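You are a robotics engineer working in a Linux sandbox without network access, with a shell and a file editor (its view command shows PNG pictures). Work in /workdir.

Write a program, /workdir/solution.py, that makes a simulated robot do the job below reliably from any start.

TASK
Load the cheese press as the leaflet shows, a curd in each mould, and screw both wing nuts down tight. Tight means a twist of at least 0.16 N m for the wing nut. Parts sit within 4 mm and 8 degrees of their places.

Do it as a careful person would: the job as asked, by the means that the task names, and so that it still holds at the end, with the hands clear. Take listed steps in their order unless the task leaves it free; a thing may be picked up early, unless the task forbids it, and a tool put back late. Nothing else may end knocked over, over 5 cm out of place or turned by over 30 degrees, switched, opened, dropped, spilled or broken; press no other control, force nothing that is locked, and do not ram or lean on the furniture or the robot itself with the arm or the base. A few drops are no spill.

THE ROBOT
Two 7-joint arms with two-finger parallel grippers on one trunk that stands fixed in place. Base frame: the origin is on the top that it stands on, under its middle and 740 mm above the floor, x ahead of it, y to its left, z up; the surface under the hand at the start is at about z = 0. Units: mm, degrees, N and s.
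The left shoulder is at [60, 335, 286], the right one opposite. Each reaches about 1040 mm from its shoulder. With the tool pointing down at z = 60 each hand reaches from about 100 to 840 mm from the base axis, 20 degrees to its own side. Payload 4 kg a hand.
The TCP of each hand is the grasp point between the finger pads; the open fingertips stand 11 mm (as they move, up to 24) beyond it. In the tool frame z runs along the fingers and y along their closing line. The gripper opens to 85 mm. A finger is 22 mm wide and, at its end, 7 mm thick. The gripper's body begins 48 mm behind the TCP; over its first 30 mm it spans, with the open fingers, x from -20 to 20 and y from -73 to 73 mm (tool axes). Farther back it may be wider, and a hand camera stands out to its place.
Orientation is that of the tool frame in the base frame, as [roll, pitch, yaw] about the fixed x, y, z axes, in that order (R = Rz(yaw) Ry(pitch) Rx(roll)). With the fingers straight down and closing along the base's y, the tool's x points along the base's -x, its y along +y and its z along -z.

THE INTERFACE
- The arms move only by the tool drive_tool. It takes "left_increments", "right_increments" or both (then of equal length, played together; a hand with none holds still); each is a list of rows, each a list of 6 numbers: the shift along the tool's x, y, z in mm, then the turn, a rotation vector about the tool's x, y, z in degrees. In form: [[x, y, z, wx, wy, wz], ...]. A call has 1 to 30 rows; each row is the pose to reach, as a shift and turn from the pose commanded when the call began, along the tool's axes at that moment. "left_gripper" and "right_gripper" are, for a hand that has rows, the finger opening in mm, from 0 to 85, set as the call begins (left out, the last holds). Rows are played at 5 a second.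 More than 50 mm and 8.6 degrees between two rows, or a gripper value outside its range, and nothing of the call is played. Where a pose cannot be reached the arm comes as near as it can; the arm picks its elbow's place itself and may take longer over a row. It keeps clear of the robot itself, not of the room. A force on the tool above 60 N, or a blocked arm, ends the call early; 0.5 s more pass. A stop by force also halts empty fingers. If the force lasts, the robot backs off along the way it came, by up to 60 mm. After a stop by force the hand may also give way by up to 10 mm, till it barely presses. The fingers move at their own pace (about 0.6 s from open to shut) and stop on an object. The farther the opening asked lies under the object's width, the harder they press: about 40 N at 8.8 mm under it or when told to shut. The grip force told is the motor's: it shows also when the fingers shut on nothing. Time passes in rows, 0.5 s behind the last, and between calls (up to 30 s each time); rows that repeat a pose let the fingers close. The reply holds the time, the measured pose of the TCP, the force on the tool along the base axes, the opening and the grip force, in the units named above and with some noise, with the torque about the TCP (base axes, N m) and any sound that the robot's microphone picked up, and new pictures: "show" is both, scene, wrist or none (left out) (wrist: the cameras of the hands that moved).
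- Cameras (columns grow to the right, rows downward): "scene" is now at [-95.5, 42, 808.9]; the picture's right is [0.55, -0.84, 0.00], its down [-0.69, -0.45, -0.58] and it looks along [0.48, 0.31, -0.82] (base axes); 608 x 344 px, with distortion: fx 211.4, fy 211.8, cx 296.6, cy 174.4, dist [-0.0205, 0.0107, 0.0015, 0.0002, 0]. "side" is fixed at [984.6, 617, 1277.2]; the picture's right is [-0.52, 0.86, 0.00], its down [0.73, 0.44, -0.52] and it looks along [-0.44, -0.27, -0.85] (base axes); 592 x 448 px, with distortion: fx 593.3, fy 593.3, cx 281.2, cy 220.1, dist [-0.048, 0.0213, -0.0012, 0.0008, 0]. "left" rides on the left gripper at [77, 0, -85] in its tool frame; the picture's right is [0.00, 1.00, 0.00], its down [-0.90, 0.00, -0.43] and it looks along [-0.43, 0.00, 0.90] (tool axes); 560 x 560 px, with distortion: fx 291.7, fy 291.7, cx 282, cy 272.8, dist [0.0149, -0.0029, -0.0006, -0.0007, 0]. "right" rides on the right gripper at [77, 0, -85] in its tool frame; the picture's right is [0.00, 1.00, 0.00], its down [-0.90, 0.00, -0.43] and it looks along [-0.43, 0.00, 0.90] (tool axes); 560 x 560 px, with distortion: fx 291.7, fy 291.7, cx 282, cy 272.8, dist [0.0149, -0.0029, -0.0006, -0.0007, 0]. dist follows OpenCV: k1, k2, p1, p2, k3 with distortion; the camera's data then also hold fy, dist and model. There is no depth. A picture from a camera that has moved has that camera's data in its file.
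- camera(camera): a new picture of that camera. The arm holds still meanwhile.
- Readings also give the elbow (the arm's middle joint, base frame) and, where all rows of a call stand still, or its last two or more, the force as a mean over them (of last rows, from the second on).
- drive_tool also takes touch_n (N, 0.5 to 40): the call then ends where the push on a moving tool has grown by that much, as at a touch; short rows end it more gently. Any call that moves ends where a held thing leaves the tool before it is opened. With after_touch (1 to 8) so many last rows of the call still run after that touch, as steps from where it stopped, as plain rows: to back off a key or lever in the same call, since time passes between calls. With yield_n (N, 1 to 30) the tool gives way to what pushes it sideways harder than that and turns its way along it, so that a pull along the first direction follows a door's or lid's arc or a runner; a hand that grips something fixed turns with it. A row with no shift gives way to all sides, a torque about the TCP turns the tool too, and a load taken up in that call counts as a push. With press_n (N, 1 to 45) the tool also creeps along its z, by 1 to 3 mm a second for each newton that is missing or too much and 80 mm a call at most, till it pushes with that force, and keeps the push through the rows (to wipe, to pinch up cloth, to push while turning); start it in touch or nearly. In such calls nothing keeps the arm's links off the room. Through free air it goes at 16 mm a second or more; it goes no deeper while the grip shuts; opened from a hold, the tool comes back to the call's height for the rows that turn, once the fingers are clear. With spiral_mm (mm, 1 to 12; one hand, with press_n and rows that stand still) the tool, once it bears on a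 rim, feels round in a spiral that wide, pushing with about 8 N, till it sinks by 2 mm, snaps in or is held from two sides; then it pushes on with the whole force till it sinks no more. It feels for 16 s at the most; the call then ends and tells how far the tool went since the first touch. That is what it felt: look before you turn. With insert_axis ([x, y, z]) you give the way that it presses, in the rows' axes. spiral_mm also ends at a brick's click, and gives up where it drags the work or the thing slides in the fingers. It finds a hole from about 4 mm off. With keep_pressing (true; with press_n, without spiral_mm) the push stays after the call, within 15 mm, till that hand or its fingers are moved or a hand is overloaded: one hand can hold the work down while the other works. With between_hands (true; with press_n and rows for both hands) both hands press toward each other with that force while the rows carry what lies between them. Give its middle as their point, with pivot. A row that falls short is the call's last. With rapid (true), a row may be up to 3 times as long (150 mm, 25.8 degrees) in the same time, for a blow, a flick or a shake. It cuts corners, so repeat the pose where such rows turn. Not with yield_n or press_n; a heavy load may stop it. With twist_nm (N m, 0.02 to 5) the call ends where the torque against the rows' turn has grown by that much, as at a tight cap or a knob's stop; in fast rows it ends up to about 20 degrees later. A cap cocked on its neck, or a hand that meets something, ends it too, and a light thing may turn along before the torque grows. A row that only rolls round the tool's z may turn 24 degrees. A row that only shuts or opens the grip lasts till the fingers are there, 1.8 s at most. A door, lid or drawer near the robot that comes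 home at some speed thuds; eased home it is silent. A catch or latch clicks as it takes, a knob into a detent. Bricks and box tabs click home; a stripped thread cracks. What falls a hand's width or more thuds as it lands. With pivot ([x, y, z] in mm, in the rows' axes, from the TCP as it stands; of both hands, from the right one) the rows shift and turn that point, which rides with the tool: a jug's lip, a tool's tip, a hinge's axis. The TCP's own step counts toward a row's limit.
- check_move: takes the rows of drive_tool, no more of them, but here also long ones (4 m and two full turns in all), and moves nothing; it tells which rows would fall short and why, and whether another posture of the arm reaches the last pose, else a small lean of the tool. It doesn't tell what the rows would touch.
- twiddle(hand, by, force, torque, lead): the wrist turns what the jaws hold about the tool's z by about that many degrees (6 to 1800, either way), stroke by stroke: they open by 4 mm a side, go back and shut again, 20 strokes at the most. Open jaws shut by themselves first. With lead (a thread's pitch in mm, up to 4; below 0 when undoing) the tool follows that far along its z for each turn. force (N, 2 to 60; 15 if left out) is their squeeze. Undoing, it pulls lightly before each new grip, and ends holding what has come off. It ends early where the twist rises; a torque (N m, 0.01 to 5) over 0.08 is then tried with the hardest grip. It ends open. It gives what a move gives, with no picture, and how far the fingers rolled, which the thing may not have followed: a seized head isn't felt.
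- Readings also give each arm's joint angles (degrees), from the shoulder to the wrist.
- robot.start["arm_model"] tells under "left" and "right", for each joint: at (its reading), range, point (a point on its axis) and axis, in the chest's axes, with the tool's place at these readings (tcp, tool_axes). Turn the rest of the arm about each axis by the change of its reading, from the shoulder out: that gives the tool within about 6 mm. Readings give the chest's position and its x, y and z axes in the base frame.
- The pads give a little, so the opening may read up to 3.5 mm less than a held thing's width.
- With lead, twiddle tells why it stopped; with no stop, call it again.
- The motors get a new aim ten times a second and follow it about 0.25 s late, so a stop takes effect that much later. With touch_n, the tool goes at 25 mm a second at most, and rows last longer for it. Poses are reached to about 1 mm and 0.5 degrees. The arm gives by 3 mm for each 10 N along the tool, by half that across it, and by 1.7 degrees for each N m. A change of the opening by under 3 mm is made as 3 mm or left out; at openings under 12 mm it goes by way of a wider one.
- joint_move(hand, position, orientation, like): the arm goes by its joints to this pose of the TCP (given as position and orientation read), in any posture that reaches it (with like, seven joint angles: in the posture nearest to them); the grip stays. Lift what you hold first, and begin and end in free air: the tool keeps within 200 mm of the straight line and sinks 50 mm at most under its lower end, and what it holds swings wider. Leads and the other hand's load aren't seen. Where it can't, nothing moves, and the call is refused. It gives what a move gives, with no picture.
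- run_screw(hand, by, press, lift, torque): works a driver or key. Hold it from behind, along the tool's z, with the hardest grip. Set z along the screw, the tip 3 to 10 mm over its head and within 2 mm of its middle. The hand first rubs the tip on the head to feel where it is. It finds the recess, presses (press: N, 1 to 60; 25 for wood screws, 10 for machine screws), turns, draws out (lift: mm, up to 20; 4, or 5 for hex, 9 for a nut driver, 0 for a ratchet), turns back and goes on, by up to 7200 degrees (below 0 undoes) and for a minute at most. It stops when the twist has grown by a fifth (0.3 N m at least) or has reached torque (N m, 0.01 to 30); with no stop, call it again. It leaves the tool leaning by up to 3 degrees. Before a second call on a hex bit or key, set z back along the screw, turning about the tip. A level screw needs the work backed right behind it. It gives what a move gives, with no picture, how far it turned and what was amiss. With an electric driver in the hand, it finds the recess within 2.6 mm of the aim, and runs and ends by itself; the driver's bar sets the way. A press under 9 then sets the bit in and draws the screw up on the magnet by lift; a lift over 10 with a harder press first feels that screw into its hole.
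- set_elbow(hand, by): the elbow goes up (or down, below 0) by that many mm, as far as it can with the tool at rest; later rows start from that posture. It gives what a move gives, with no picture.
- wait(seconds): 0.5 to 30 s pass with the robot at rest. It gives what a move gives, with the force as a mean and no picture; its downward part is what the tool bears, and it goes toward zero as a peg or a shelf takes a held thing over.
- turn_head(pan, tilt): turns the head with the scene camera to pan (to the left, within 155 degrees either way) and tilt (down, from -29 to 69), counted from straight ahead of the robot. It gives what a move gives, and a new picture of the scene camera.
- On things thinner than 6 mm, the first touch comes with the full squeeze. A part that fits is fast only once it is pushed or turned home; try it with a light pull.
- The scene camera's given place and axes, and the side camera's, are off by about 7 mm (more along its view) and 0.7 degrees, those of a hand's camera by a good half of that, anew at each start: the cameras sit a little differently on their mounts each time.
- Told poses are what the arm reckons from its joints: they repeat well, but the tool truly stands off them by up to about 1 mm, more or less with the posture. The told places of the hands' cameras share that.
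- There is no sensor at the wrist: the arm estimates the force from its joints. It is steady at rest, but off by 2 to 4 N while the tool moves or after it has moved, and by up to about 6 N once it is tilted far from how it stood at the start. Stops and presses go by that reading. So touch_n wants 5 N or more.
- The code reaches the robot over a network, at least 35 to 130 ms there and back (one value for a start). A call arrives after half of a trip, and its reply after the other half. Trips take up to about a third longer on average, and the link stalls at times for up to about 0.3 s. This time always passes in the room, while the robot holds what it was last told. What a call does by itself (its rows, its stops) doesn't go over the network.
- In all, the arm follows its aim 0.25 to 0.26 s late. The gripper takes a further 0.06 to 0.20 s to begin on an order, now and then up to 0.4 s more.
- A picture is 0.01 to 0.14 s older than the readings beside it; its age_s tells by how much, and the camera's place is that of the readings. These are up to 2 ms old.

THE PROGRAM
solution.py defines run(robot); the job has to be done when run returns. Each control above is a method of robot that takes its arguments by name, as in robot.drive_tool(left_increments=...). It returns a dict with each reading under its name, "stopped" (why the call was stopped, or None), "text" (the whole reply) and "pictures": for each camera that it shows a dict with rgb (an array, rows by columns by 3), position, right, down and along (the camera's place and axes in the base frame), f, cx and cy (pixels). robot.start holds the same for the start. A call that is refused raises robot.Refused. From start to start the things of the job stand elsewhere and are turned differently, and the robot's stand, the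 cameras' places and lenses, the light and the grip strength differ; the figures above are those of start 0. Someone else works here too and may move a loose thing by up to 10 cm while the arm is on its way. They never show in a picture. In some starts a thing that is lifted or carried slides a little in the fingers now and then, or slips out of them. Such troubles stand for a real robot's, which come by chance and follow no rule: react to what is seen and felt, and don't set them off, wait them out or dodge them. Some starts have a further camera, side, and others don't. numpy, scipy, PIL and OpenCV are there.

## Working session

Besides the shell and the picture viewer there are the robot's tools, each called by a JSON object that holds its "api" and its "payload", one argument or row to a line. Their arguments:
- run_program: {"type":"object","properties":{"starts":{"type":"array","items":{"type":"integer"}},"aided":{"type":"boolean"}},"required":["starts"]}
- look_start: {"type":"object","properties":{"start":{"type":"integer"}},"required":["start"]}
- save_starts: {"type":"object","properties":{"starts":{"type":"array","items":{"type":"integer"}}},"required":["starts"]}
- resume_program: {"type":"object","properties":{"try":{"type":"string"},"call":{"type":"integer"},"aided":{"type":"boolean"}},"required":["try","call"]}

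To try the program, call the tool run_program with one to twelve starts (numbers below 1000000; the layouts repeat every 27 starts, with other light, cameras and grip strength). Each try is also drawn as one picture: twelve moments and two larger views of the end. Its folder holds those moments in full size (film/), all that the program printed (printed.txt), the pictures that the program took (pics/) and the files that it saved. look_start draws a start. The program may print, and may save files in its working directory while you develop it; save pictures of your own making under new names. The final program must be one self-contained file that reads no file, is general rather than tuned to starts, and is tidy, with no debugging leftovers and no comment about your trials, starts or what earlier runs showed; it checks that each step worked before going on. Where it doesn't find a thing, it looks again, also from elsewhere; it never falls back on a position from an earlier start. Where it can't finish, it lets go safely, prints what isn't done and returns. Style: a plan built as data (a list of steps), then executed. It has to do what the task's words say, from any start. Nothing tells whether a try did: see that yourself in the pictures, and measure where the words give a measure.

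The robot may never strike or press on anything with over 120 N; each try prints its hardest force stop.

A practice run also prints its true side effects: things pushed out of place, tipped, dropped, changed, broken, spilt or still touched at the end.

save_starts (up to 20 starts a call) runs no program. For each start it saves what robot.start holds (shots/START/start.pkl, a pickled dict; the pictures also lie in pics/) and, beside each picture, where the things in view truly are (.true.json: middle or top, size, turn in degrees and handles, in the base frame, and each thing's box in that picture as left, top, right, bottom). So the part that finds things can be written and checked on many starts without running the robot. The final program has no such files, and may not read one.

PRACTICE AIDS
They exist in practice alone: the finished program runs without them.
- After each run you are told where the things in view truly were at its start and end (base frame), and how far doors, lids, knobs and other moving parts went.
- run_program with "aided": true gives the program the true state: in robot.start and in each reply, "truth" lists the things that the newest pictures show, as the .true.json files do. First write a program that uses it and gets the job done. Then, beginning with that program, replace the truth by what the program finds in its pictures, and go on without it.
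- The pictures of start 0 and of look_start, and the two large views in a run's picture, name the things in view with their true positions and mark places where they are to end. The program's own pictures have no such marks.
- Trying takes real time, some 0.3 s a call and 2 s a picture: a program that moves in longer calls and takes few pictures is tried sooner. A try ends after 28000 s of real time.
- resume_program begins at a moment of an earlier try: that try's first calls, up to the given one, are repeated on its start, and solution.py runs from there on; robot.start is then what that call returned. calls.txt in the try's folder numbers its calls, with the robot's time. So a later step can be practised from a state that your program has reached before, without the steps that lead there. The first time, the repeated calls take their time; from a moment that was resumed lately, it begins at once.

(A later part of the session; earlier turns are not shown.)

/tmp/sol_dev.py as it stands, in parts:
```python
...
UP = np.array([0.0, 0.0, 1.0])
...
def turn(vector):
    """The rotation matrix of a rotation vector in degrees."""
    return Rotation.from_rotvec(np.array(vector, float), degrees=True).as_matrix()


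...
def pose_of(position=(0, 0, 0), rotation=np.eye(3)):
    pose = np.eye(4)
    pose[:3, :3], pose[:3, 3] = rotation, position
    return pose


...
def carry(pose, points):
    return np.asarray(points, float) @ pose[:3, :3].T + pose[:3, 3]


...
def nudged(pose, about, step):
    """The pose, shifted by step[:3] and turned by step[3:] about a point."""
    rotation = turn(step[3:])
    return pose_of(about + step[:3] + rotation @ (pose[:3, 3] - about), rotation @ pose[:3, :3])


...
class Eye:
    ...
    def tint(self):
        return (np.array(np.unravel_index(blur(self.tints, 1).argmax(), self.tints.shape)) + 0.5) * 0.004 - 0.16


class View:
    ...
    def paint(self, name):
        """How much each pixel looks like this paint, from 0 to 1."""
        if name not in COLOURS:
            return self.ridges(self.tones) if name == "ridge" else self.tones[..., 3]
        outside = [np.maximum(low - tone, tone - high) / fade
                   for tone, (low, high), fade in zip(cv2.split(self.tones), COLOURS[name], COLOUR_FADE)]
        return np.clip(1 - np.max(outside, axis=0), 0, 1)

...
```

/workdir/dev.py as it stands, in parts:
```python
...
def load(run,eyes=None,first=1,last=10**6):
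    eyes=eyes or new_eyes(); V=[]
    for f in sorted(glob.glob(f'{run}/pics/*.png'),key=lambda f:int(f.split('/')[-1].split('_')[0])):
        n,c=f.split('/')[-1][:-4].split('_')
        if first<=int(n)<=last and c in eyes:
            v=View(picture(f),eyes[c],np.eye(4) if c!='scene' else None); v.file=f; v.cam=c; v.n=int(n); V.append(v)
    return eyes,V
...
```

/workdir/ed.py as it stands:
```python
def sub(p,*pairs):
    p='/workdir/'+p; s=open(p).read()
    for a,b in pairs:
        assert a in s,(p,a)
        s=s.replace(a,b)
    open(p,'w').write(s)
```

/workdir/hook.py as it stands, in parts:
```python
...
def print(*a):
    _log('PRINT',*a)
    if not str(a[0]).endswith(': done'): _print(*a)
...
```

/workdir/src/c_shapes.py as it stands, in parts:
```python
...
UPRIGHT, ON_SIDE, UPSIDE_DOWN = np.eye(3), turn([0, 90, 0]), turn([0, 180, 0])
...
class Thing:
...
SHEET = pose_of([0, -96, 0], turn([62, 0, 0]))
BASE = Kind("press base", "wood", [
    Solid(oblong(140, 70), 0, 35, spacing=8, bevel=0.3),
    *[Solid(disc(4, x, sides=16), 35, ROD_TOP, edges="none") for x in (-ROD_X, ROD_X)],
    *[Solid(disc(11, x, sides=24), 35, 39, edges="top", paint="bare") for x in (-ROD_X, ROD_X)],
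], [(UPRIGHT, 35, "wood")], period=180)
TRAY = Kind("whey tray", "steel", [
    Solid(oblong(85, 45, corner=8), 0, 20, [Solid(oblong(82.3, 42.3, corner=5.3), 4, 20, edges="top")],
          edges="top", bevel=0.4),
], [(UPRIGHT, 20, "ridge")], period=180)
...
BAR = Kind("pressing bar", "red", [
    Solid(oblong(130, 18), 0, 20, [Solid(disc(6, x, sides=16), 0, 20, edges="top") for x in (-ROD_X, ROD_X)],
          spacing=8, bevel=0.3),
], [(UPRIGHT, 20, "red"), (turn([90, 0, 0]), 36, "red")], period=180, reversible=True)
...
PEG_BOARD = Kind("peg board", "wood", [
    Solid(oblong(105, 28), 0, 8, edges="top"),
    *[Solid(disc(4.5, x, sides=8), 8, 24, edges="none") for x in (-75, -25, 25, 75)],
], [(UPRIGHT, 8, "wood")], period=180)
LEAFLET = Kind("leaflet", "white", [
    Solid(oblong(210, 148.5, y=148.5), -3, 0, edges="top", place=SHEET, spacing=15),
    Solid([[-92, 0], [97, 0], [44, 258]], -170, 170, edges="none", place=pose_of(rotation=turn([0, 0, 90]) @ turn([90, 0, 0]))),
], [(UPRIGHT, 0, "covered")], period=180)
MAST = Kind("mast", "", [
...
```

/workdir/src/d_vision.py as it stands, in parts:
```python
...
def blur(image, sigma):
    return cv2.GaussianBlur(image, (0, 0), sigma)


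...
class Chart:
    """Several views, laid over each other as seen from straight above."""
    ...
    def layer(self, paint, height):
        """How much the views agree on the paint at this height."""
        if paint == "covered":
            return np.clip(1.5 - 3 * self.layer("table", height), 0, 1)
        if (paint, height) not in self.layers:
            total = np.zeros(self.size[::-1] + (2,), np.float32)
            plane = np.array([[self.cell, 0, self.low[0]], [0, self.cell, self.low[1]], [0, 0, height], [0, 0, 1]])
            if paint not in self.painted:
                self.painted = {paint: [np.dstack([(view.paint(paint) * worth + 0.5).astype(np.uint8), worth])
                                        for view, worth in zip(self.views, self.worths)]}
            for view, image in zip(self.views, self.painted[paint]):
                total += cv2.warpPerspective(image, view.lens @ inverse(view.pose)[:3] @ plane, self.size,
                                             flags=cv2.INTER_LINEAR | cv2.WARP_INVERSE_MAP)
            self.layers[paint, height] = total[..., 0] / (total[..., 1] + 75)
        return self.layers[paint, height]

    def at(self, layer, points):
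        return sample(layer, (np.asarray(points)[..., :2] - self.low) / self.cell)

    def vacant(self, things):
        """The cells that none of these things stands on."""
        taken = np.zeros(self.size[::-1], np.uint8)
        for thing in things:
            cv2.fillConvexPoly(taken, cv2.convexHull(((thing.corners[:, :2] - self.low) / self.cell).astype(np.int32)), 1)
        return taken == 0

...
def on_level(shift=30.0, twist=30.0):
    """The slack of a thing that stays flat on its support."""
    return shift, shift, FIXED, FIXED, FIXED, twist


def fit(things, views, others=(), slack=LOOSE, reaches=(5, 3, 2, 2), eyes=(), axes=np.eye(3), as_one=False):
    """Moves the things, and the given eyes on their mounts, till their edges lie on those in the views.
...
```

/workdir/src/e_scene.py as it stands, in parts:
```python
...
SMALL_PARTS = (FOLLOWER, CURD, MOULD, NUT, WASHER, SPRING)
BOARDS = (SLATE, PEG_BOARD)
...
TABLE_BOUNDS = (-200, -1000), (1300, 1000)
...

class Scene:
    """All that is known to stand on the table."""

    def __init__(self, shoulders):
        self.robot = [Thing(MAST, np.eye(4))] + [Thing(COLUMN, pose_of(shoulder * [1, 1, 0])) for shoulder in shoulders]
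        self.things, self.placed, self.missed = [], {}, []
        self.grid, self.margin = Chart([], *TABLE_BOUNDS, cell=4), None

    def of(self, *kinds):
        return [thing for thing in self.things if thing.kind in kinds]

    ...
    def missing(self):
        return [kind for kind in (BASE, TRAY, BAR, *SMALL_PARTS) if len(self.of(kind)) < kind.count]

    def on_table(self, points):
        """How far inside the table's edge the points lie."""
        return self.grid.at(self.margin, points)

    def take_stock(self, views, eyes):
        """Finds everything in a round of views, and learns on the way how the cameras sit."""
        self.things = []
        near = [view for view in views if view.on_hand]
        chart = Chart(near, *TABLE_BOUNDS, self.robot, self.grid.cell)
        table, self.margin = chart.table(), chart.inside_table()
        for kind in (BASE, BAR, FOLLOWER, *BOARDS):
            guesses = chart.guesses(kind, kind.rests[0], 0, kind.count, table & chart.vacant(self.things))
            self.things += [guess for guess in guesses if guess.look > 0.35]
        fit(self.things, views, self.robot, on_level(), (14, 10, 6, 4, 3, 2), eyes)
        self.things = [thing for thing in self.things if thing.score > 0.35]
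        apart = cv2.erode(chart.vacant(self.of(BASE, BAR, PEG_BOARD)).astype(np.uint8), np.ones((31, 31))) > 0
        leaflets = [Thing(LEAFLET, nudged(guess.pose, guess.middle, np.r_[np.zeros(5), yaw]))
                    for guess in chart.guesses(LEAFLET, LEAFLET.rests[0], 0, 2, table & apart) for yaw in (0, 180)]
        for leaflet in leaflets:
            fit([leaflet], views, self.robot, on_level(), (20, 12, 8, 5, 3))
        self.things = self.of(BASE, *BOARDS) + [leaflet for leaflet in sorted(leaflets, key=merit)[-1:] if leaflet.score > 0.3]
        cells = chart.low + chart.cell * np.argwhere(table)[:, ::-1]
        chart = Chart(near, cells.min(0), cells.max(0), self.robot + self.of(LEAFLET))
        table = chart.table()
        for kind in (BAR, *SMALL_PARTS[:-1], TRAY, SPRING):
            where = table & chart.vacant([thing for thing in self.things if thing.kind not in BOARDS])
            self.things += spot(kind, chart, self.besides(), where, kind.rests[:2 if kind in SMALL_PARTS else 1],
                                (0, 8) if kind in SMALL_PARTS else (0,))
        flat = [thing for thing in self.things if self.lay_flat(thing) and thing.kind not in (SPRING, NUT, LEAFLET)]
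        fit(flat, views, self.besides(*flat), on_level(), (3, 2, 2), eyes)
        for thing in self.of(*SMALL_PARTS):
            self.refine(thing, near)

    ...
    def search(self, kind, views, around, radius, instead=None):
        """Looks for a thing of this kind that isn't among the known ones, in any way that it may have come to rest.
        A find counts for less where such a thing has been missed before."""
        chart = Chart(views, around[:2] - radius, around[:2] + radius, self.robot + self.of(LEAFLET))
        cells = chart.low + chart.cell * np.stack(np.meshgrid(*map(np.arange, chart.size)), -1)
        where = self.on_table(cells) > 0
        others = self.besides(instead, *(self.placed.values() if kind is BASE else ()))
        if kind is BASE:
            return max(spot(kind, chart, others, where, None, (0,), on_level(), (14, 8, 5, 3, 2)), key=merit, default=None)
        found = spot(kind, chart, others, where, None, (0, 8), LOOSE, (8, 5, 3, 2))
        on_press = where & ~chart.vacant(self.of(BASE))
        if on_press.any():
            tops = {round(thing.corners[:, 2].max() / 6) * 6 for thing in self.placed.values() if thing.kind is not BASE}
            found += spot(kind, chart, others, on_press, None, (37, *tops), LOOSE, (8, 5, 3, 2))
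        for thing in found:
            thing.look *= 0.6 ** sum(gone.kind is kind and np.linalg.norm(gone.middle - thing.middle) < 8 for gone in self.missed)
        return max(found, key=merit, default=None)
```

View /tmp/v.png

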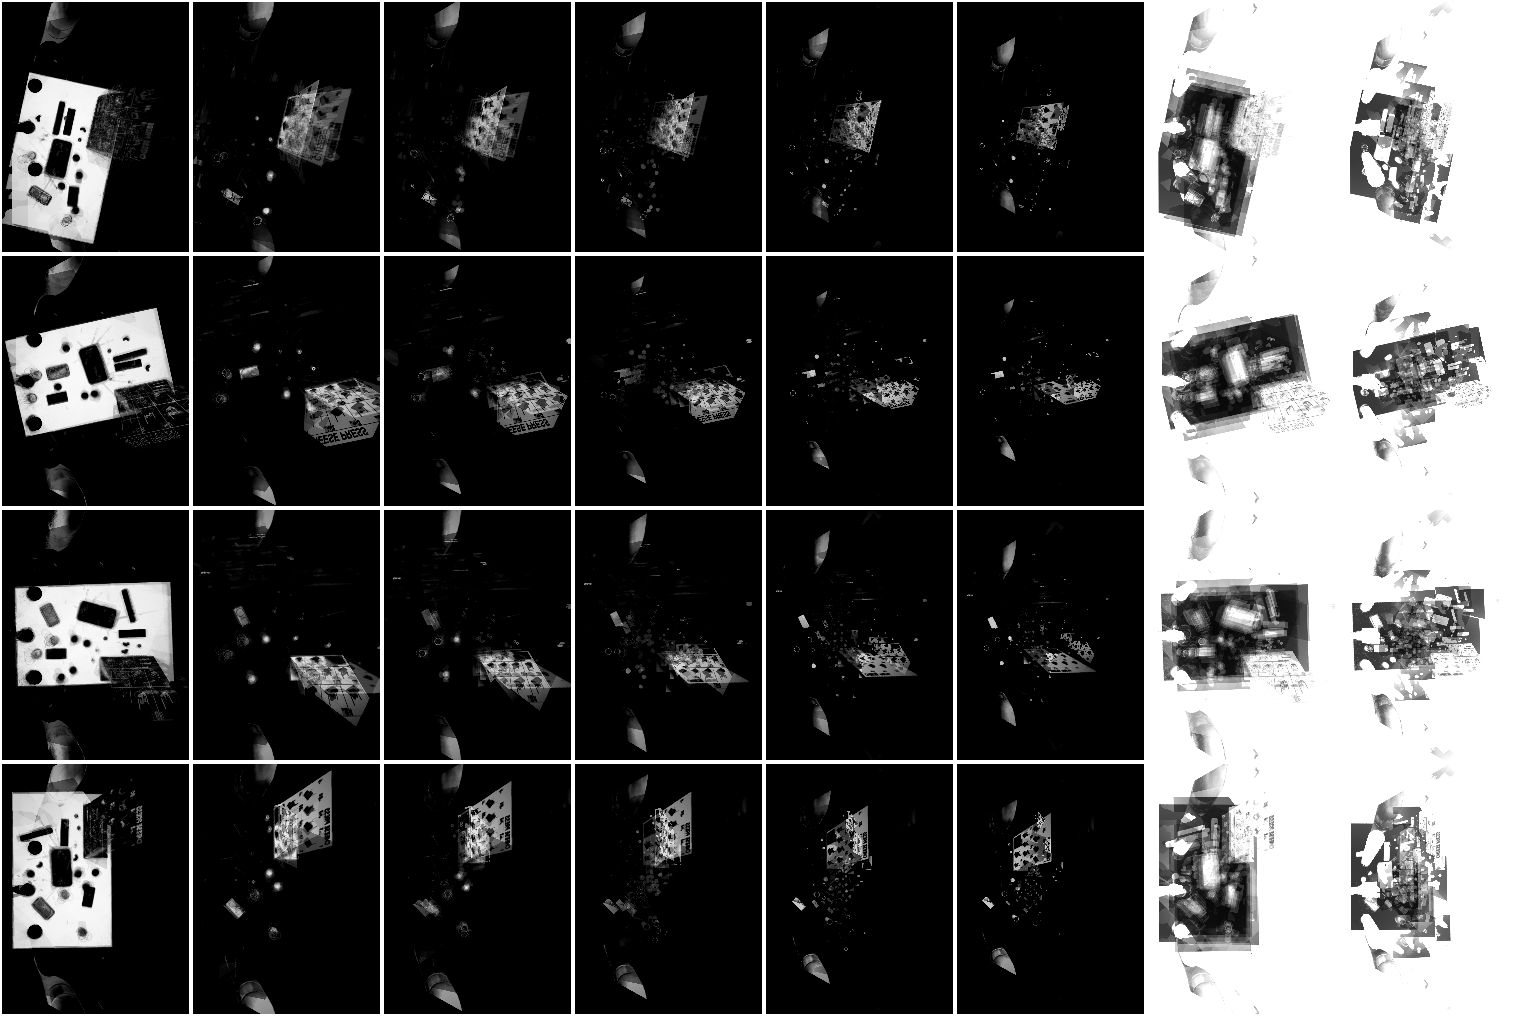

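```bash
cd /workdir && python - <<'E'
from ed import sub
sub('src/e_scene.py',('''class Scene:''','''def spot_leaflet(views, others):
    """The leaflet on its stand: a slanted sheet that all views show as white, with nothing white round it."""
    chart = Chart(views, *TABLE_BOUNDS, others, cell=8)
    across, along = np.meshgrid([-228, *np.linspace(-198, 198, 9), 228], [-18, *np.linspace(12, 285, 6), 315])
    points = carry(SHEET, np.stack([across, along, 0 * along], -1))
    signs = np.where((np.abs(across) < 210) & (np.abs(along - 148) < 148), 1, -1)
    layers = [blur(chart.layer("white", row[0, 2]), 1) for row in points]
    places = np.c_[chart.cells().reshape(-1, 2), np.zeros(layers[3].size)][np.argsort(-blur(layers[3], 12).ravel())[:3000]]
    guesses = []
    for rotation in turn(np.arange(0, 360, 5)[:, None] * UP):
        looks = sum(chart.at(layer, places[:, None] + row @ rotation.T) @ sign for layer, row, sign in zip(layers, points, signs))
        guesses.append(Thing(LEAFLET, pose_of(places[looks.argmax()], rotation), look=looks.max() / (signs > 0).sum()))
    guesses = sorted(guesses, key=lambda guess: -guess.look)[:8]
    for guess in guesses:
        fit([guess], views, others, on_level(), (20, 12, 8, 5, 3, 3))
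    return max(guesses, key=merit)


class Scene:'''),
('''        apart = cv2.erode(chart.vacant(self.of(BASE, BAR, PEG_BOARD)).astype(np.uint8), np.ones((31, 31))) > 0
        leaflets = [Thing(LEAFLET, nudged(guess.pose, guess.middle, np.r_[np.zeros(5), yaw]))
                    for guess in chart.guesses(LEAFLET, LEAFLET.rests[0], 0, 2, table & apart) for yaw in (0, 180)]
        for leaflet in leaflets:
            fit([leaflet], views, self.robot, on_level(), (20, 12, 8, 5, 3))
        self.things = self.of(BASE, *BOARDS) + [leaflet for leaflet in sorted(leaflets, key=merit)[-1:] if leaflet.score > 0.3]
        cells = chart.low + chart.cell * np.argwhere(table)[:, ::-1]
''','''        leaflet, cells = spot_leaflet(views, self.robot), chart.cells()[table]
        self.things = self.of(BASE, *BOARDS) + ([leaflet] if leaflet.look > 0.1 else [])
'''),
('''        cells = chart.low + chart.cell * np.stack(np.meshgrid(*map(np.arange, chart.size)), -1)
        where = self.on_table(cells) > 0
''','''        where = self.on_table(chart.cells()) > 0
'''),
('for kind in (BASE, TRAY, BAR, *SMALL_PARTS) if len','for kind in (BASE, LEAFLET, TRAY, BAR, *SMALL_PARTS) if len'))
sub('src/d_vision.py',('''        if paint == "covered":
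            return np.clip(1.5 - 3 * self.layer("table", height), 0, 1)
''',''),('''    def at(self, layer, points):''','''    def cells(self):
        return self.low + self.cell * np.stack(np.meshgrid(*map(np.arange, self.size)), -1)

    def at(self, layer, points):'''))
sub('src/c_shapes.py',('''], [(UPRIGHT, 0, "covered")], period=180)''','''], [])'''))
E
(python sv.py 019 020 > /tmp/sv1.txt 2>&1 &) ; python sv.py 021 022 023 024; sleep 5; cat /tmp/sv1.txt
```

```text
022_start39 18 20s  leaflet e2 s0.72 l0.37
022_start4 19 21s  leaflet e1 s0.81 l0.45
022_start40 42 27s  leaflet e1 s0.74 l0.47
022_start41 17 18s  leaflet e1 s0.68 l0.31
022_start42 24 21s  leaflet e1 s0.71 l0.41
022_start7 17 15s  leaflet?[789. 265.]-1 s0.84 l0.38
023_start55 20 18s  leaflet e1 s0.77 l0.41 spring e4 s0.50 l0.56
023_start59 17 16s  leaflet e2 s0.79 l0.36
023_start65 17 18s  leaflet e1 s0.79 l0.36
024_start44 23 18s  leaflet e2 s0.76 l0.37
024_start45 20 17s  leaflet e2 s0.75 l0.46
024_start46 17 17s  leaflet e1 s0.78 l0.39
024_start47 18 19s  leaflet e1 s0.74 l0.46
024_start48 20 16s  leaflet e1 s0.78 l0.47
024_start51 15 16s  leaflet e2 s0.78 l0.44
024_start53 19 21s  leaflet e0 s0.73 l0.33
```

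```bash
cd /workdir && cat /tmp/sv1.txt; python - <<'E'
from dev import *
eyes,V=load('runs/024_start60')
for v in V: print(v.cam,v.eye.tint(),v.paint('table').mean())
ims=[cv2.resize(x,(400,400)) for v in V for x in (v.rgb[...,::-1],cv2.cvtColor((v.paint('table')*255).astype(np.uint8),8))]
cv2.imwrite('/tmp/v.png',np.hstack(ims))
E
```

```text
scene [0.03 0.05] 0.3046378
left [-0.02  0.12] 0.010642565
```

View /tmp/v.png

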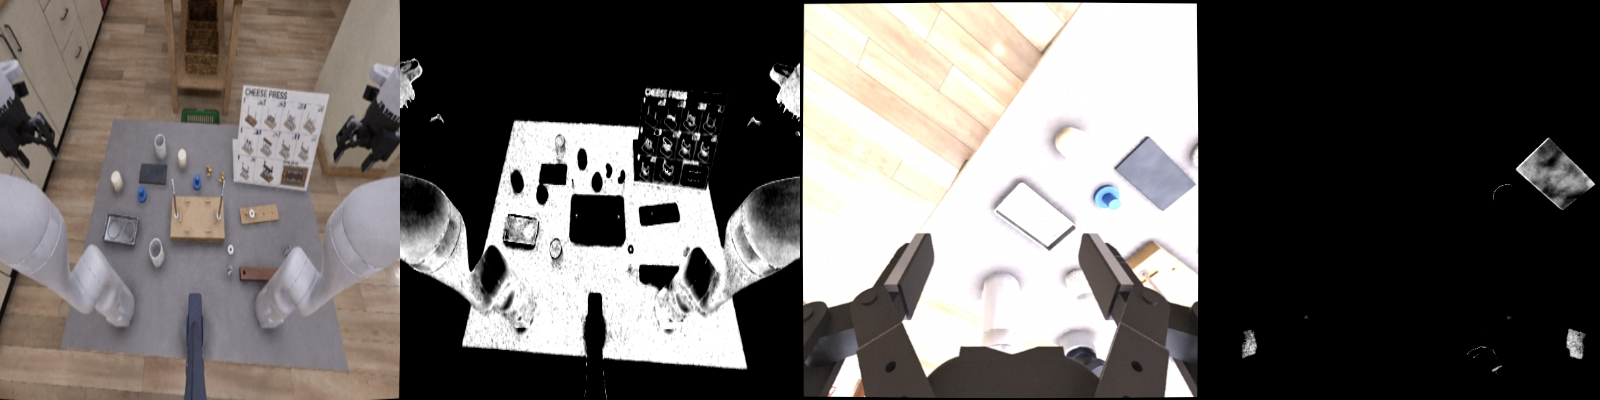

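```bash
cd /workdir && cat /tmp/sv1.txt; ls runs/024_start60/pics; cat runs/024_start60/pics/00[1-9]*left.json | cut -c1-600; python - <<'E'
from dev import *
ims=[cv2.resize(cv2.imread(f),(330,330)) for f in sorted(glob.glob('runs/024_start60/pics/000*.png'))+['shots/6/pics/000_left.png']]
cv2.imwrite('/tmp/v.png',np.hstack(ims))
for r in sorted(glob.glob('runs/02[34]_*')+['runs/019_start33']):
    o=[]
    for c in('left','right'):
        fs=sorted(glob.glob(f'{r}/pics/*{c}.png'),key=lambda f:int(f.split('/')[-1].split('_')[0]))
        m=np.array([np.median(cv2.imread(f,0)[:330]) for f in fs]); o+=[c,m[:4],np.percentile(m,[0,50,100])]
    print(r[5:],*o)
E
```

```text
000_left.json
000_left.png
000_right.json
000_right.png
000_scene.json
000_scene.png
000_side.json
000_side.png
007_scene.json
007_scene.png
009_left.json
009_left.png
{"position": [435.9, 591.6, 400.5], "right": [0.575, -0.8181, 0.0047], "down": [-0.7405, -0.5182, 0.428], "along": [-0.3478, -0.2495, -0.9038], "f": 291.7, "cx": 282.0, "cy": 272.8, "fy": 291.7, "dist": [0.0149, -0.0029, -0.0006, -0.0007, 0], "model": "radial", "age_s": 0.115}Traceback (most recent call last):
  File "<stdin>", line 8, in <module>
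    return _quantile_unchecked(
        a, q, axis, out, overwrite_input, method, keepdims, weights)
    return _ureduce(a,
                    func=_quantile_ureduce_func,
    ...<5 lines>...
                    overwrite_input=overwrite_input,
                    method=method)
    r = func(a, **kwargs)
    result = _quantile(arr,
                       quantiles=q,
    ...<2 lines>...
                       out=out,
                       weights=wgt)
    slices_having_nans = np.isnan(arr[-1, ...])
                                  ~~~^^^^^^^^^
IndexError: index -1 is out of bounds for axis 0 with size 0
```

View /tmp/v.png

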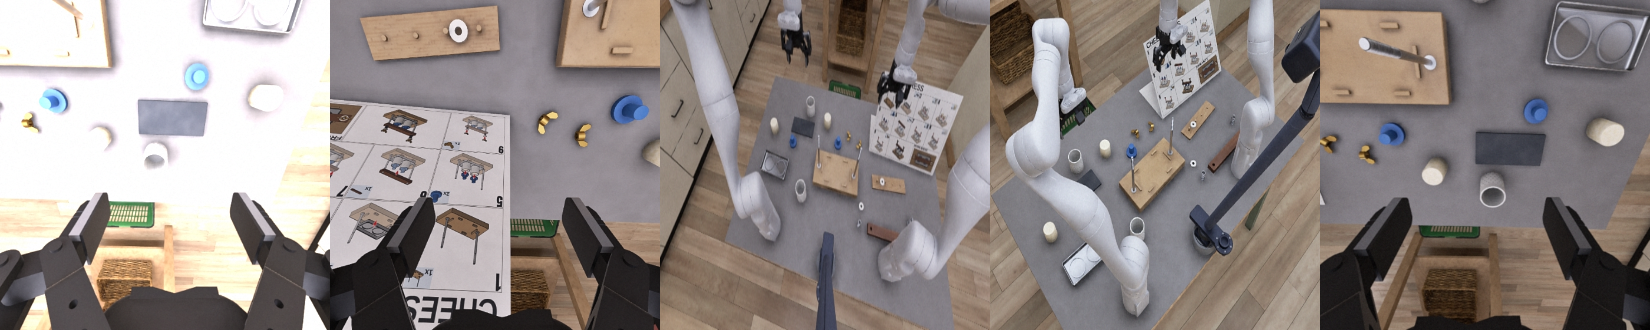

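{"api": "save_starts", "payload": {
  "starts": [1000,1001,1002,1003,1004,1005,1006,1007,1008,1009,1010,1011,1012,1013,1014,1015,1016,1017,1018,1019]
}}

```text
shots/1000: start.pkl, pics/000_scene.true.json, pics/000_right.true.json, pics/000_left.true.json, pics/000_side.true.json
shots/1001: start.pkl, pics/000_scene.true.json, pics/000_right.true.json, pics/000_left.true.json, pics/000_side.true.json
shots/1002: start.pkl, pics/000_scene.true.json, pics/000_right.true.json, pics/000_left.true.json, pics/000_side.true.json
shots/1003: start.pkl, pics/000_scene.true.json, pics/000_right.true.json, pics/000_left.true.json, pics/000_side.true.json
shots/1004: start.pkl, pics/000_scene.true.json, pics/000_right.true.json, pics/000_left.true.json, pics/000_side.true.json
shots/1005: start.pkl, pics/000_scene.true.json, pics/000_right.true.json, pics/000_left.true.json, pics/000_side.true.json
shots/1006: start.pkl, pics/000_scene.true.json, pics/000_right.true.json, pics/000_left.true.json, pics/000_side.true.json
shots/1007: start.pkl, pics/000_scene.true.json, pics/000_right.true.json, pics/000_left.true.json, pics/000_side.true.json
shots/1008: start.pkl, pics/000_scene.true.json, pics/000_right.true.json, pics/000_left.true.json, pics/000_side.true.json
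shots/1009: start.pkl, pics/000_scene.true.json, pics/000_right.true.json, pics/000_left.true.json, pics/000_side.true.json
shots/1010: start.pkl, pics/000_scene.true.json, pics/000_right.true.json, pics/000_left.true.json, pics/000_side.true.json
shots/1011: start.pkl, pics/000_scene.true.json, pics/000_right.true.json, pics/000_left.true.json, pics/000_side.true.json
shots/1012: start.pkl, pics/000_scene.true.json, pics/000_right.true.json, pics/000_left.true.json, pics/000_side.true.json
shots/1013: start.pkl, pics/000_scene.true.json, pics/000_right.true.json, pics/000_left.true.json, pics/000_side.true.json
shots/1014: start.pkl, pics/000_scene.true.json, pics/000_right.true.json, pics/000_left.true.json, pics/000_side.true.json
shots/1015: start.pkl, pics/000_scene.true.json, pics/000_right.true.json, pics/000_left.true.json, pics/000_side.true.json
shots/1016: start.pkl, pics/000_scene.true.json, pics/000_right.true.json, pics/000_left.true.json, pics/000_side.true.json
shots/1017: start.pkl, pics/000_scene.true.json, pics/000_right.true.json, pics/000_left.true.json, pics/000_side.true.json
shots/1018: start.pkl, pics/000_scene.true.json, pics/000_right.true.json, pics/000_left.true.json, pics/000_side.true.json
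shots/1019: start.pkl, pics/000_scene.true.json, pics/000_right.true.json, pics/000_left.true.json, pics/000_side.true.json
```

```bash
cd /workdir; cat /tmp/sv1.txt; cat > ex.py <<'E'
import glob,cv2,numpy as np,re
D={}
for f in glob.glob('shots/*/pics/000_*.png')+glob.glob('runs/*/pics/000_*.png'):
    s=int(re.findall(r'(\d+)/pics',f)[0]); c=f[:-4].split('_')[-1]
    im=cv2.imread(f,0); h=im.shape[0]
    g=im[:330] if c in('left','right') else im
    noise=np.median(np.abs(g.astype(np.float32)-cv2.GaussianBlur(g.astype(np.float32),(0,0),1.5)))
    D[s,c]=(np.median(g),(g>250).mean(),noise)
for c in('left','right','scene','side'):
    v=np.array([D[k] for k in D if k[1]==c]); print(c,len(v),np.percentile(v[:,0],[0,2,10,50,90,98,100]).round(),np.percentile(v[:,2],[0,50,90,100]).round(1))
print([(k,int(v[0]),round(float(v[1]),2)) for k,v in sorted(D.items()) if v[0]>195 or v[0]<95 or v[1]>.08])
E
python ex.py
```

```text
left 62 [ 98. 110. 118. 136. 158. 166. 254.] [0.5 0.8 1.4 1.6]
right 62 [ 64. 107. 119. 135. 160. 178. 192.] [0.6 1.1 1.6 1.8]
scene 62 [105. 107. 109. 122. 135. 141. 142.] [1.1 1.5 2.1 2.2]
side 62 [106. 108. 109. 124. 141. 155. 159.] [0.9 1.3 2.  2.1]
[((60, 'left'), 254, 0.76), ((1000, 'right'), 64, 0.0)]
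```

```bash
cd /workdir && ls runs/019_start33 | head -20; ls runs/019_start33/pics | wc -l; python - <<'E'
from dev import *
ims=[cv2.resize(cv2.imread(f),(330,330)) for f in sorted(glob.glob('shots/1000/pics/000*.png'))]
cv2.imwrite('/tmp/v.png',np.hstack(ims))
for r in sorted(glob.glob('runs/02[34]_*')):
    o=[]
    for c in('left','right'):
        fs=sorted(glob.glob(f'{r}/pics/*{c}.png'),key=lambda f:int(f.split('/')[-1].split('_')[0]))
        m=np.array([np.median(cv2.imread(f,0)[:330]) for f in fs]); g=np.array([np.median(cv2.imread(f,0)[500:,230:330]) for f in fs]); o+=[c,np.percentile(m,[0,50,100]).round(),np.percentile(g,[0,50,100]).round()]
    print(r[5:],*o)
E
```

```text
calls.txt
film.png
printed.txt
scene.pkl
solution.py
survey.json
0
023_start55 left [121. 136. 153.] [23. 30. 56.] right [115. 136. 151.] [18. 28. 44.]
023_start59 left [140. 155. 171.] [21. 33. 46.] right [112. 162. 185.] [21. 33. 67.]
023_start65 left [110. 134. 162.] [20. 26. 47.] right [108. 136. 204.] [16. 27. 56.]
024_start44 left [134. 156. 181.] [24. 32. 61.] right [119. 134. 154.] [ 29. 121. 187.]
024_start45 left [ 90. 104. 118.] [14. 19. 33.] right [ 89. 113. 126.] [ 77. 118. 198.]
024_start46 left [140. 150. 163.] [21. 30. 49.] right [132. 150. 164.] [25. 34. 50.]
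024_start47 left [123. 147. 167.] [22. 31. 53.] right [115. 131. 142.] [21. 24. 34.]
024_start48 left [113. 128. 150.] [20. 28. 77.] right [118. 132. 150.] [17. 23. 41.]
024_start51 left [112. 129. 141.] [17. 26. 33.] right [ 97. 119. 136.] [16. 21. 30.]
024_start53 left [126. 143. 174.] [22. 30. 58.] right [114. 161. 185.] [23. 32. 71.]
024_start60 left [253. 254. 254.] [57. 62. 68.] right [142. 142. 142.] [31. 31. 31.]ls: cannot access 'runs/019_start33/pics': No such file or directory
```

View /tmp/v.png

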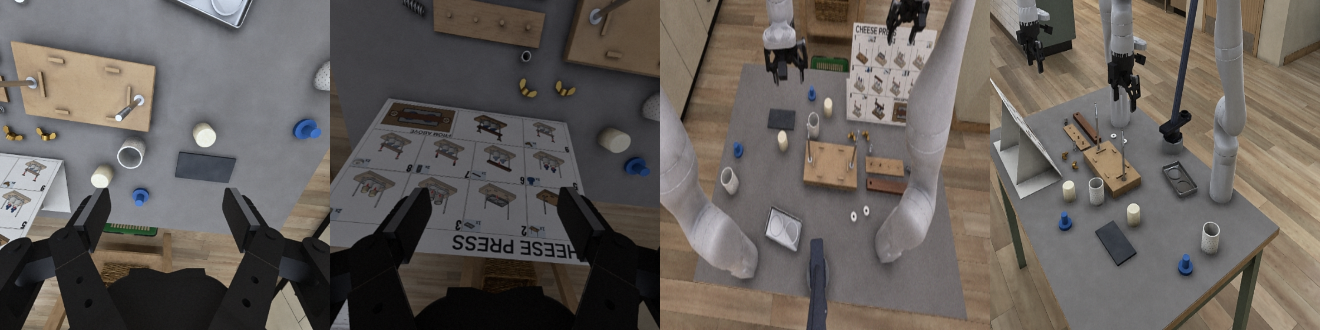

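{"api": "save_starts", "payload": {
  "starts": [1020,1021,1022,1023,1024,1025,1026,1027,1028,1029,1030,1031,1032,1033,1034,1035,1036,1037,1038,1039]
}}

```text
shots/1020: start.pkl, pics/000_scene.true.json, pics/000_right.true.json, pics/000_left.true.json, pics/000_side.true.json
shots/1021: start.pkl, pics/000_scene.true.json, pics/000_right.true.json, pics/000_left.true.json, pics/000_side.true.json
shots/1022: start.pkl, pics/000_scene.true.json, pics/000_right.true.json, pics/000_left.true.json, pics/000_side.true.json
shots/1023: start.pkl, pics/000_scene.true.json, pics/000_right.true.json, pics/000_left.true.json, pics/000_side.true.json
shots/1024: start.pkl, pics/000_scene.true.json, pics/000_right.true.json, pics/000_left.true.json, pics/000_side.true.json
shots/1025: start.pkl, pics/000_scene.true.json, pics/000_right.true.json, pics/000_left.true.json, pics/000_side.true.json
shots/1026: start.pkl, pics/000_scene.true.json, pics/000_right.true.json, pics/000_left.true.json, pics/000_side.true.json
shots/1027: start.pkl, pics/000_scene.true.json, pics/000_right.true.json, pics/000_left.true.json, pics/000_side.true.json
shots/1028: start.pkl, pics/000_scene.true.json, pics/000_right.true.json, pics/000_left.true.json, pics/000_side.true.json
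shots/1029: start.pkl, pics/000_scene.true.json, pics/000_right.true.json, pics/000_left.true.json, pics/000_side.true.json
shots/1030: start.pkl, pics/000_scene.true.json, pics/000_right.true.json, pics/000_left.true.json, pics/000_side.true.json
shots/1031: start.pkl, pics/000_scene.true.json, pics/000_right.true.json, pics/000_left.true.json, pics/000_side.true.json
shots/1032: start.pkl, pics/000_scene.true.json, pics/000_right.true.json, pics/000_left.true.json, pics/000_side.true.json
shots/1033: start.pkl, pics/000_scene.true.json, pics/000_right.true.json, pics/000_left.true.json, pics/000_side.true.json
shots/1034: start.pkl, pics/000_scene.true.json, pics/000_right.true.json, pics/000_left.true.json, pics/000_side.true.json
shots/1035: start.pkl, pics/000_scene.true.json, pics/000_right.true.json, pics/000_left.true.json, pics/000_side.true.json
shots/1036: start.pkl, pics/000_scene.true.json, pics/000_right.true.json, pics/000_left.true.json, pics/000_side.true.json
shots/1037: start.pkl, pics/000_scene.true.json, pics/000_right.true.json, pics/000_left.true.json, pics/000_side.true.json
shots/1038: start.pkl, pics/000_scene.true.json, pics/000_right.true.json, pics/000_left.true.json, pics/000_side.true.json
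shots/1039: start.pkl, pics/000_scene.true.json, pics/000_right.true.json, pics/000_left.true.json, pics/000_side.true.json
```

{"api": "save_starts", "payload": {
  "starts": [1040,1041,1042,1043,1044,1045,1046,1047,1048,1049,1050,1051,1052,1053,1054,1055,1056,1057,1058,1059]
}}

```text
shots/1040: start.pkl, pics/000_scene.true.json, pics/000_right.true.json, pics/000_left.true.json, pics/000_side.true.json
shots/1041: start.pkl, pics/000_scene.true.json, pics/000_right.true.json, pics/000_left.true.json, pics/000_side.true.json
shots/1042: start.pkl, pics/000_scene.true.json, pics/000_right.true.json, pics/000_left.true.json, pics/000_side.true.json
shots/1043: start.pkl, pics/000_scene.true.json, pics/000_right.true.json, pics/000_left.true.json, pics/000_side.true.json
shots/1044: start.pkl, pics/000_scene.true.json, pics/000_right.true.json, pics/000_left.true.json, pics/000_side.true.json
shots/1045: start.pkl, pics/000_scene.true.json, pics/000_right.true.json, pics/000_left.true.json, pics/000_side.true.json
shots/1046: start.pkl, pics/000_scene.true.json, pics/000_right.true.json, pics/000_left.true.json, pics/000_side.true.json
shots/1047: start.pkl, pics/000_scene.true.json, pics/000_right.true.json, pics/000_left.true.json, pics/000_side.true.json
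shots/1048: start.pkl, pics/000_scene.true.json, pics/000_right.true.json, pics/000_left.true.json, pics/000_side.true.json
shots/1049: start.pkl, pics/000_scene.true.json, pics/000_right.true.json, pics/000_left.true.json, pics/000_side.true.json
shots/1050: start.pkl, pics/000_scene.true.json, pics/000_right.true.json, pics/000_left.true.json, pics/000_side.true.json
shots/1051: start.pkl, pics/000_scene.true.json, pics/000_right.true.json, pics/000_left.true.json, pics/000_side.true.json
shots/1052: start.pkl, pics/000_scene.true.json, pics/000_right.true.json, pics/000_left.true.json, pics/000_side.true.json
shots/1053: start.pkl, pics/000_scene.true.json, pics/000_right.true.json, pics/000_left.true.json, pics/000_side.true.json
shots/1054: start.pkl, pics/000_scene.true.json, pics/000_right.true.json, pics/000_left.true.json, pics/000_side.true.json
shots/1055: start.pkl, pics/000_scene.true.json, pics/000_right.true.json, pics/000_left.true.json, pics/000_side.true.json
shots/1056: start.pkl, pics/000_scene.true.json, pics/000_right.true.json, pics/000_left.true.json, pics/000_side.true.json
shots/1057: start.pkl, pics/000_scene.true.json, pics/000_right.true.json, pics/000_left.true.json, pics/000_side.true.json
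shots/1058: start.pkl, pics/000_scene.true.json, pics/000_right.true.json, pics/000_left.true.json, pics/000_side.true.json
shots/1059: start.pkl, pics/000_scene.true.json, pics/000_right.true.json, pics/000_left.true.json, pics/000_side.true.json
```

{"api": "save_starts", "payload": {
  "starts": [1060,1061,1062,1063,1064,1065,1066,1067,1068,1069,1070,1071,1072,1073,1074,1075,1076,1077,1078,1079]
}}

```text
shots/1060: start.pkl, pics/000_scene.true.json, pics/000_right.true.json, pics/000_left.true.json, pics/000_side.true.json
shots/1061: start.pkl, pics/000_scene.true.json, pics/000_right.true.json, pics/000_left.true.json, pics/000_side.true.json
shots/1062: start.pkl, pics/000_scene.true.json, pics/000_right.true.json, pics/000_left.true.json, pics/000_side.true.json
shots/1063: start.pkl, pics/000_scene.true.json, pics/000_right.true.json, pics/000_left.true.json, pics/000_side.true.json
shots/1064: start.pkl, pics/000_scene.true.json, pics/000_right.true.json, pics/000_left.true.json, pics/000_side.true.json
shots/1065: start.pkl, pics/000_scene.true.json, pics/000_right.true.json, pics/000_left.true.json, pics/000_side.true.json
shots/1066: start.pkl, pics/000_scene.true.json, pics/000_right.true.json, pics/000_left.true.json, pics/000_side.true.json
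shots/1067: start.pkl, pics/000_scene.true.json, pics/000_right.true.json, pics/000_left.true.json, pics/000_side.true.json
shots/1068: start.pkl, pics/000_scene.true.json, pics/000_right.true.json, pics/000_left.true.json, pics/000_side.true.json
shots/1069: start.pkl, pics/000_scene.true.json, pics/000_right.true.json, pics/000_left.true.json, pics/000_side.true.json
shots/1070: start.pkl, pics/000_scene.true.json, pics/000_right.true.json, pics/000_left.true.json, pics/000_side.true.json
shots/1071: start.pkl, pics/000_scene.true.json, pics/000_right.true.json, pics/000_left.true.json, pics/000_side.true.json
shots/1072: start.pkl, pics/000_scene.true.json, pics/000_right.true.json, pics/000_left.true.json, pics/000_side.true.json
shots/1073: start.pkl, pics/000_scene.true.json, pics/000_right.true.json, pics/000_left.true.json, pics/000_side.true.json
shots/1074: start.pkl, pics/000_scene.true.json, pics/000_right.true.json, pics/000_left.true.json, pics/000_side.true.json
shots/1075: start.pkl, pics/000_scene.true.json, pics/000_right.true.json, pics/000_left.true.json, pics/000_side.true.json
shots/1076: start.pkl, pics/000_scene.true.json, pics/000_right.true.json, pics/000_left.true.json, pics/000_side.true.json
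shots/1077: start.pkl, pics/000_scene.true.json, pics/000_right.true.json, pics/000_left.true.json, pics/000_side.true.json
shots/1078: start.pkl, pics/000_scene.true.json, pics/000_right.true.json, pics/000_left.true.json, pics/000_side.true.json
shots/1079: start.pkl, pics/000_scene.true.json, pics/000_right.true.json, pics/000_left.true.json, pics/000_side.true.json
```

{"api": "save_starts", "payload": {
  "starts": [1080,1081,1082,1083,1084,1085,1086,1087,1088,1089,1090,1091,1092,1093,1094,1095,1096,1097,1098,1099]
}}

```text
shots/1080: start.pkl, pics/000_scene.true.json, pics/000_right.true.json, pics/000_left.true.json, pics/000_side.true.json
shots/1081: start.pkl, pics/000_scene.true.json, pics/000_right.true.json, pics/000_left.true.json, pics/000_side.true.json
shots/1082: start.pkl, pics/000_scene.true.json, pics/000_right.true.json, pics/000_left.true.json, pics/000_side.true.json
shots/1083: start.pkl, pics/000_scene.true.json, pics/000_right.true.json, pics/000_left.true.json, pics/000_side.true.json
shots/1084: start.pkl, pics/000_scene.true.json, pics/000_right.true.json, pics/000_left.true.json, pics/000_side.true.json
shots/1085: start.pkl, pics/000_scene.true.json, pics/000_right.true.json, pics/000_left.true.json, pics/000_side.true.json
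shots/1086: start.pkl, pics/000_scene.true.json, pics/000_right.true.json, pics/000_left.true.json, pics/000_side.true.json
shots/1087: start.pkl, pics/000_scene.true.json, pics/000_right.true.json, pics/000_left.true.json, pics/000_side.true.json
shots/1088: start.pkl, pics/000_scene.true.json, pics/000_right.true.json, pics/000_left.true.json, pics/000_side.true.json
shots/1089: start.pkl, pics/000_scene.true.json, pics/000_right.true.json, pics/000_left.true.json, pics/000_side.true.json
shots/1090: start.pkl, pics/000_scene.true.json, pics/000_right.true.json, pics/000_left.true.json, pics/000_side.true.json
shots/1091: start.pkl, pics/000_scene.true.json, pics/000_right.true.json, pics/000_left.true.json, pics/000_side.true.json
shots/1092: start.pkl, pics/000_scene.true.json, pics/000_right.true.json, pics/000_left.true.json, pics/000_side.true.json
shots/1093: start.pkl, pics/000_scene.true.json, pics/000_right.true.json, pics/000_left.true.json, pics/000_side.true.json
shots/1094: start.pkl, pics/000_scene.true.json, pics/000_right.true.json, pics/000_left.true.json, pics/000_side.true.json
shots/1095: start.pkl, pics/000_scene.true.json, pics/000_right.true.json, pics/000_left.true.json, pics/000_side.true.json
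shots/1096: start.pkl, pics/000_scene.true.json, pics/000_right.true.json, pics/000_left.true.json, pics/000_side.true.json
shots/1097: start.pkl, pics/000_scene.true.json, pics/000_right.true.json, pics/000_left.true.json, pics/000_side.true.json
shots/1098: start.pkl, pics/000_scene.true.json, pics/000_right.true.json, pics/000_left.true.json, pics/000_side.true.json
shots/1099: start.pkl, pics/000_scene.true.json, pics/000_right.true.json, pics/000_left.true.json, pics/000_side.true.json
```

```bash
cd /workdir; df -h . | tail -1; python ex.py; python - <<'E'
import glob,cv2,numpy as np
ims=[cv2.resize(cv2.imread(f'shots/{s}/pics/000_{c}.png'),(78,78),interpolation=cv2.INTER_AREA) for s in range(1000,1100) for c in('left','right')]
cv2.imwrite('/tmp/v.png',np.vstack([np.hstack(ims[i:i+20]) for i in range(0,200,20)]))
E
```

```text
/dev/vda        252G  3.1G   79G   4% /
left 142 [ 98. 106. 115. 134. 154. 168. 254.] [0.5 0.9 1.5 1.7]
right 142 [ 64. 107. 119. 133. 156. 169. 192.] [0.6 1.  1.6 1.9]
scene 142 [ 96. 106. 110. 121. 134. 141. 147.] [1.  1.5 2.  2.2]
side 142 [ 98. 106. 110. 124. 138. 151. 163.] [0.9 1.3 2.  2.4]
[((60, 'left'), 254, 0.76), ((1000, 'right'), 64, 0.0)]
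```

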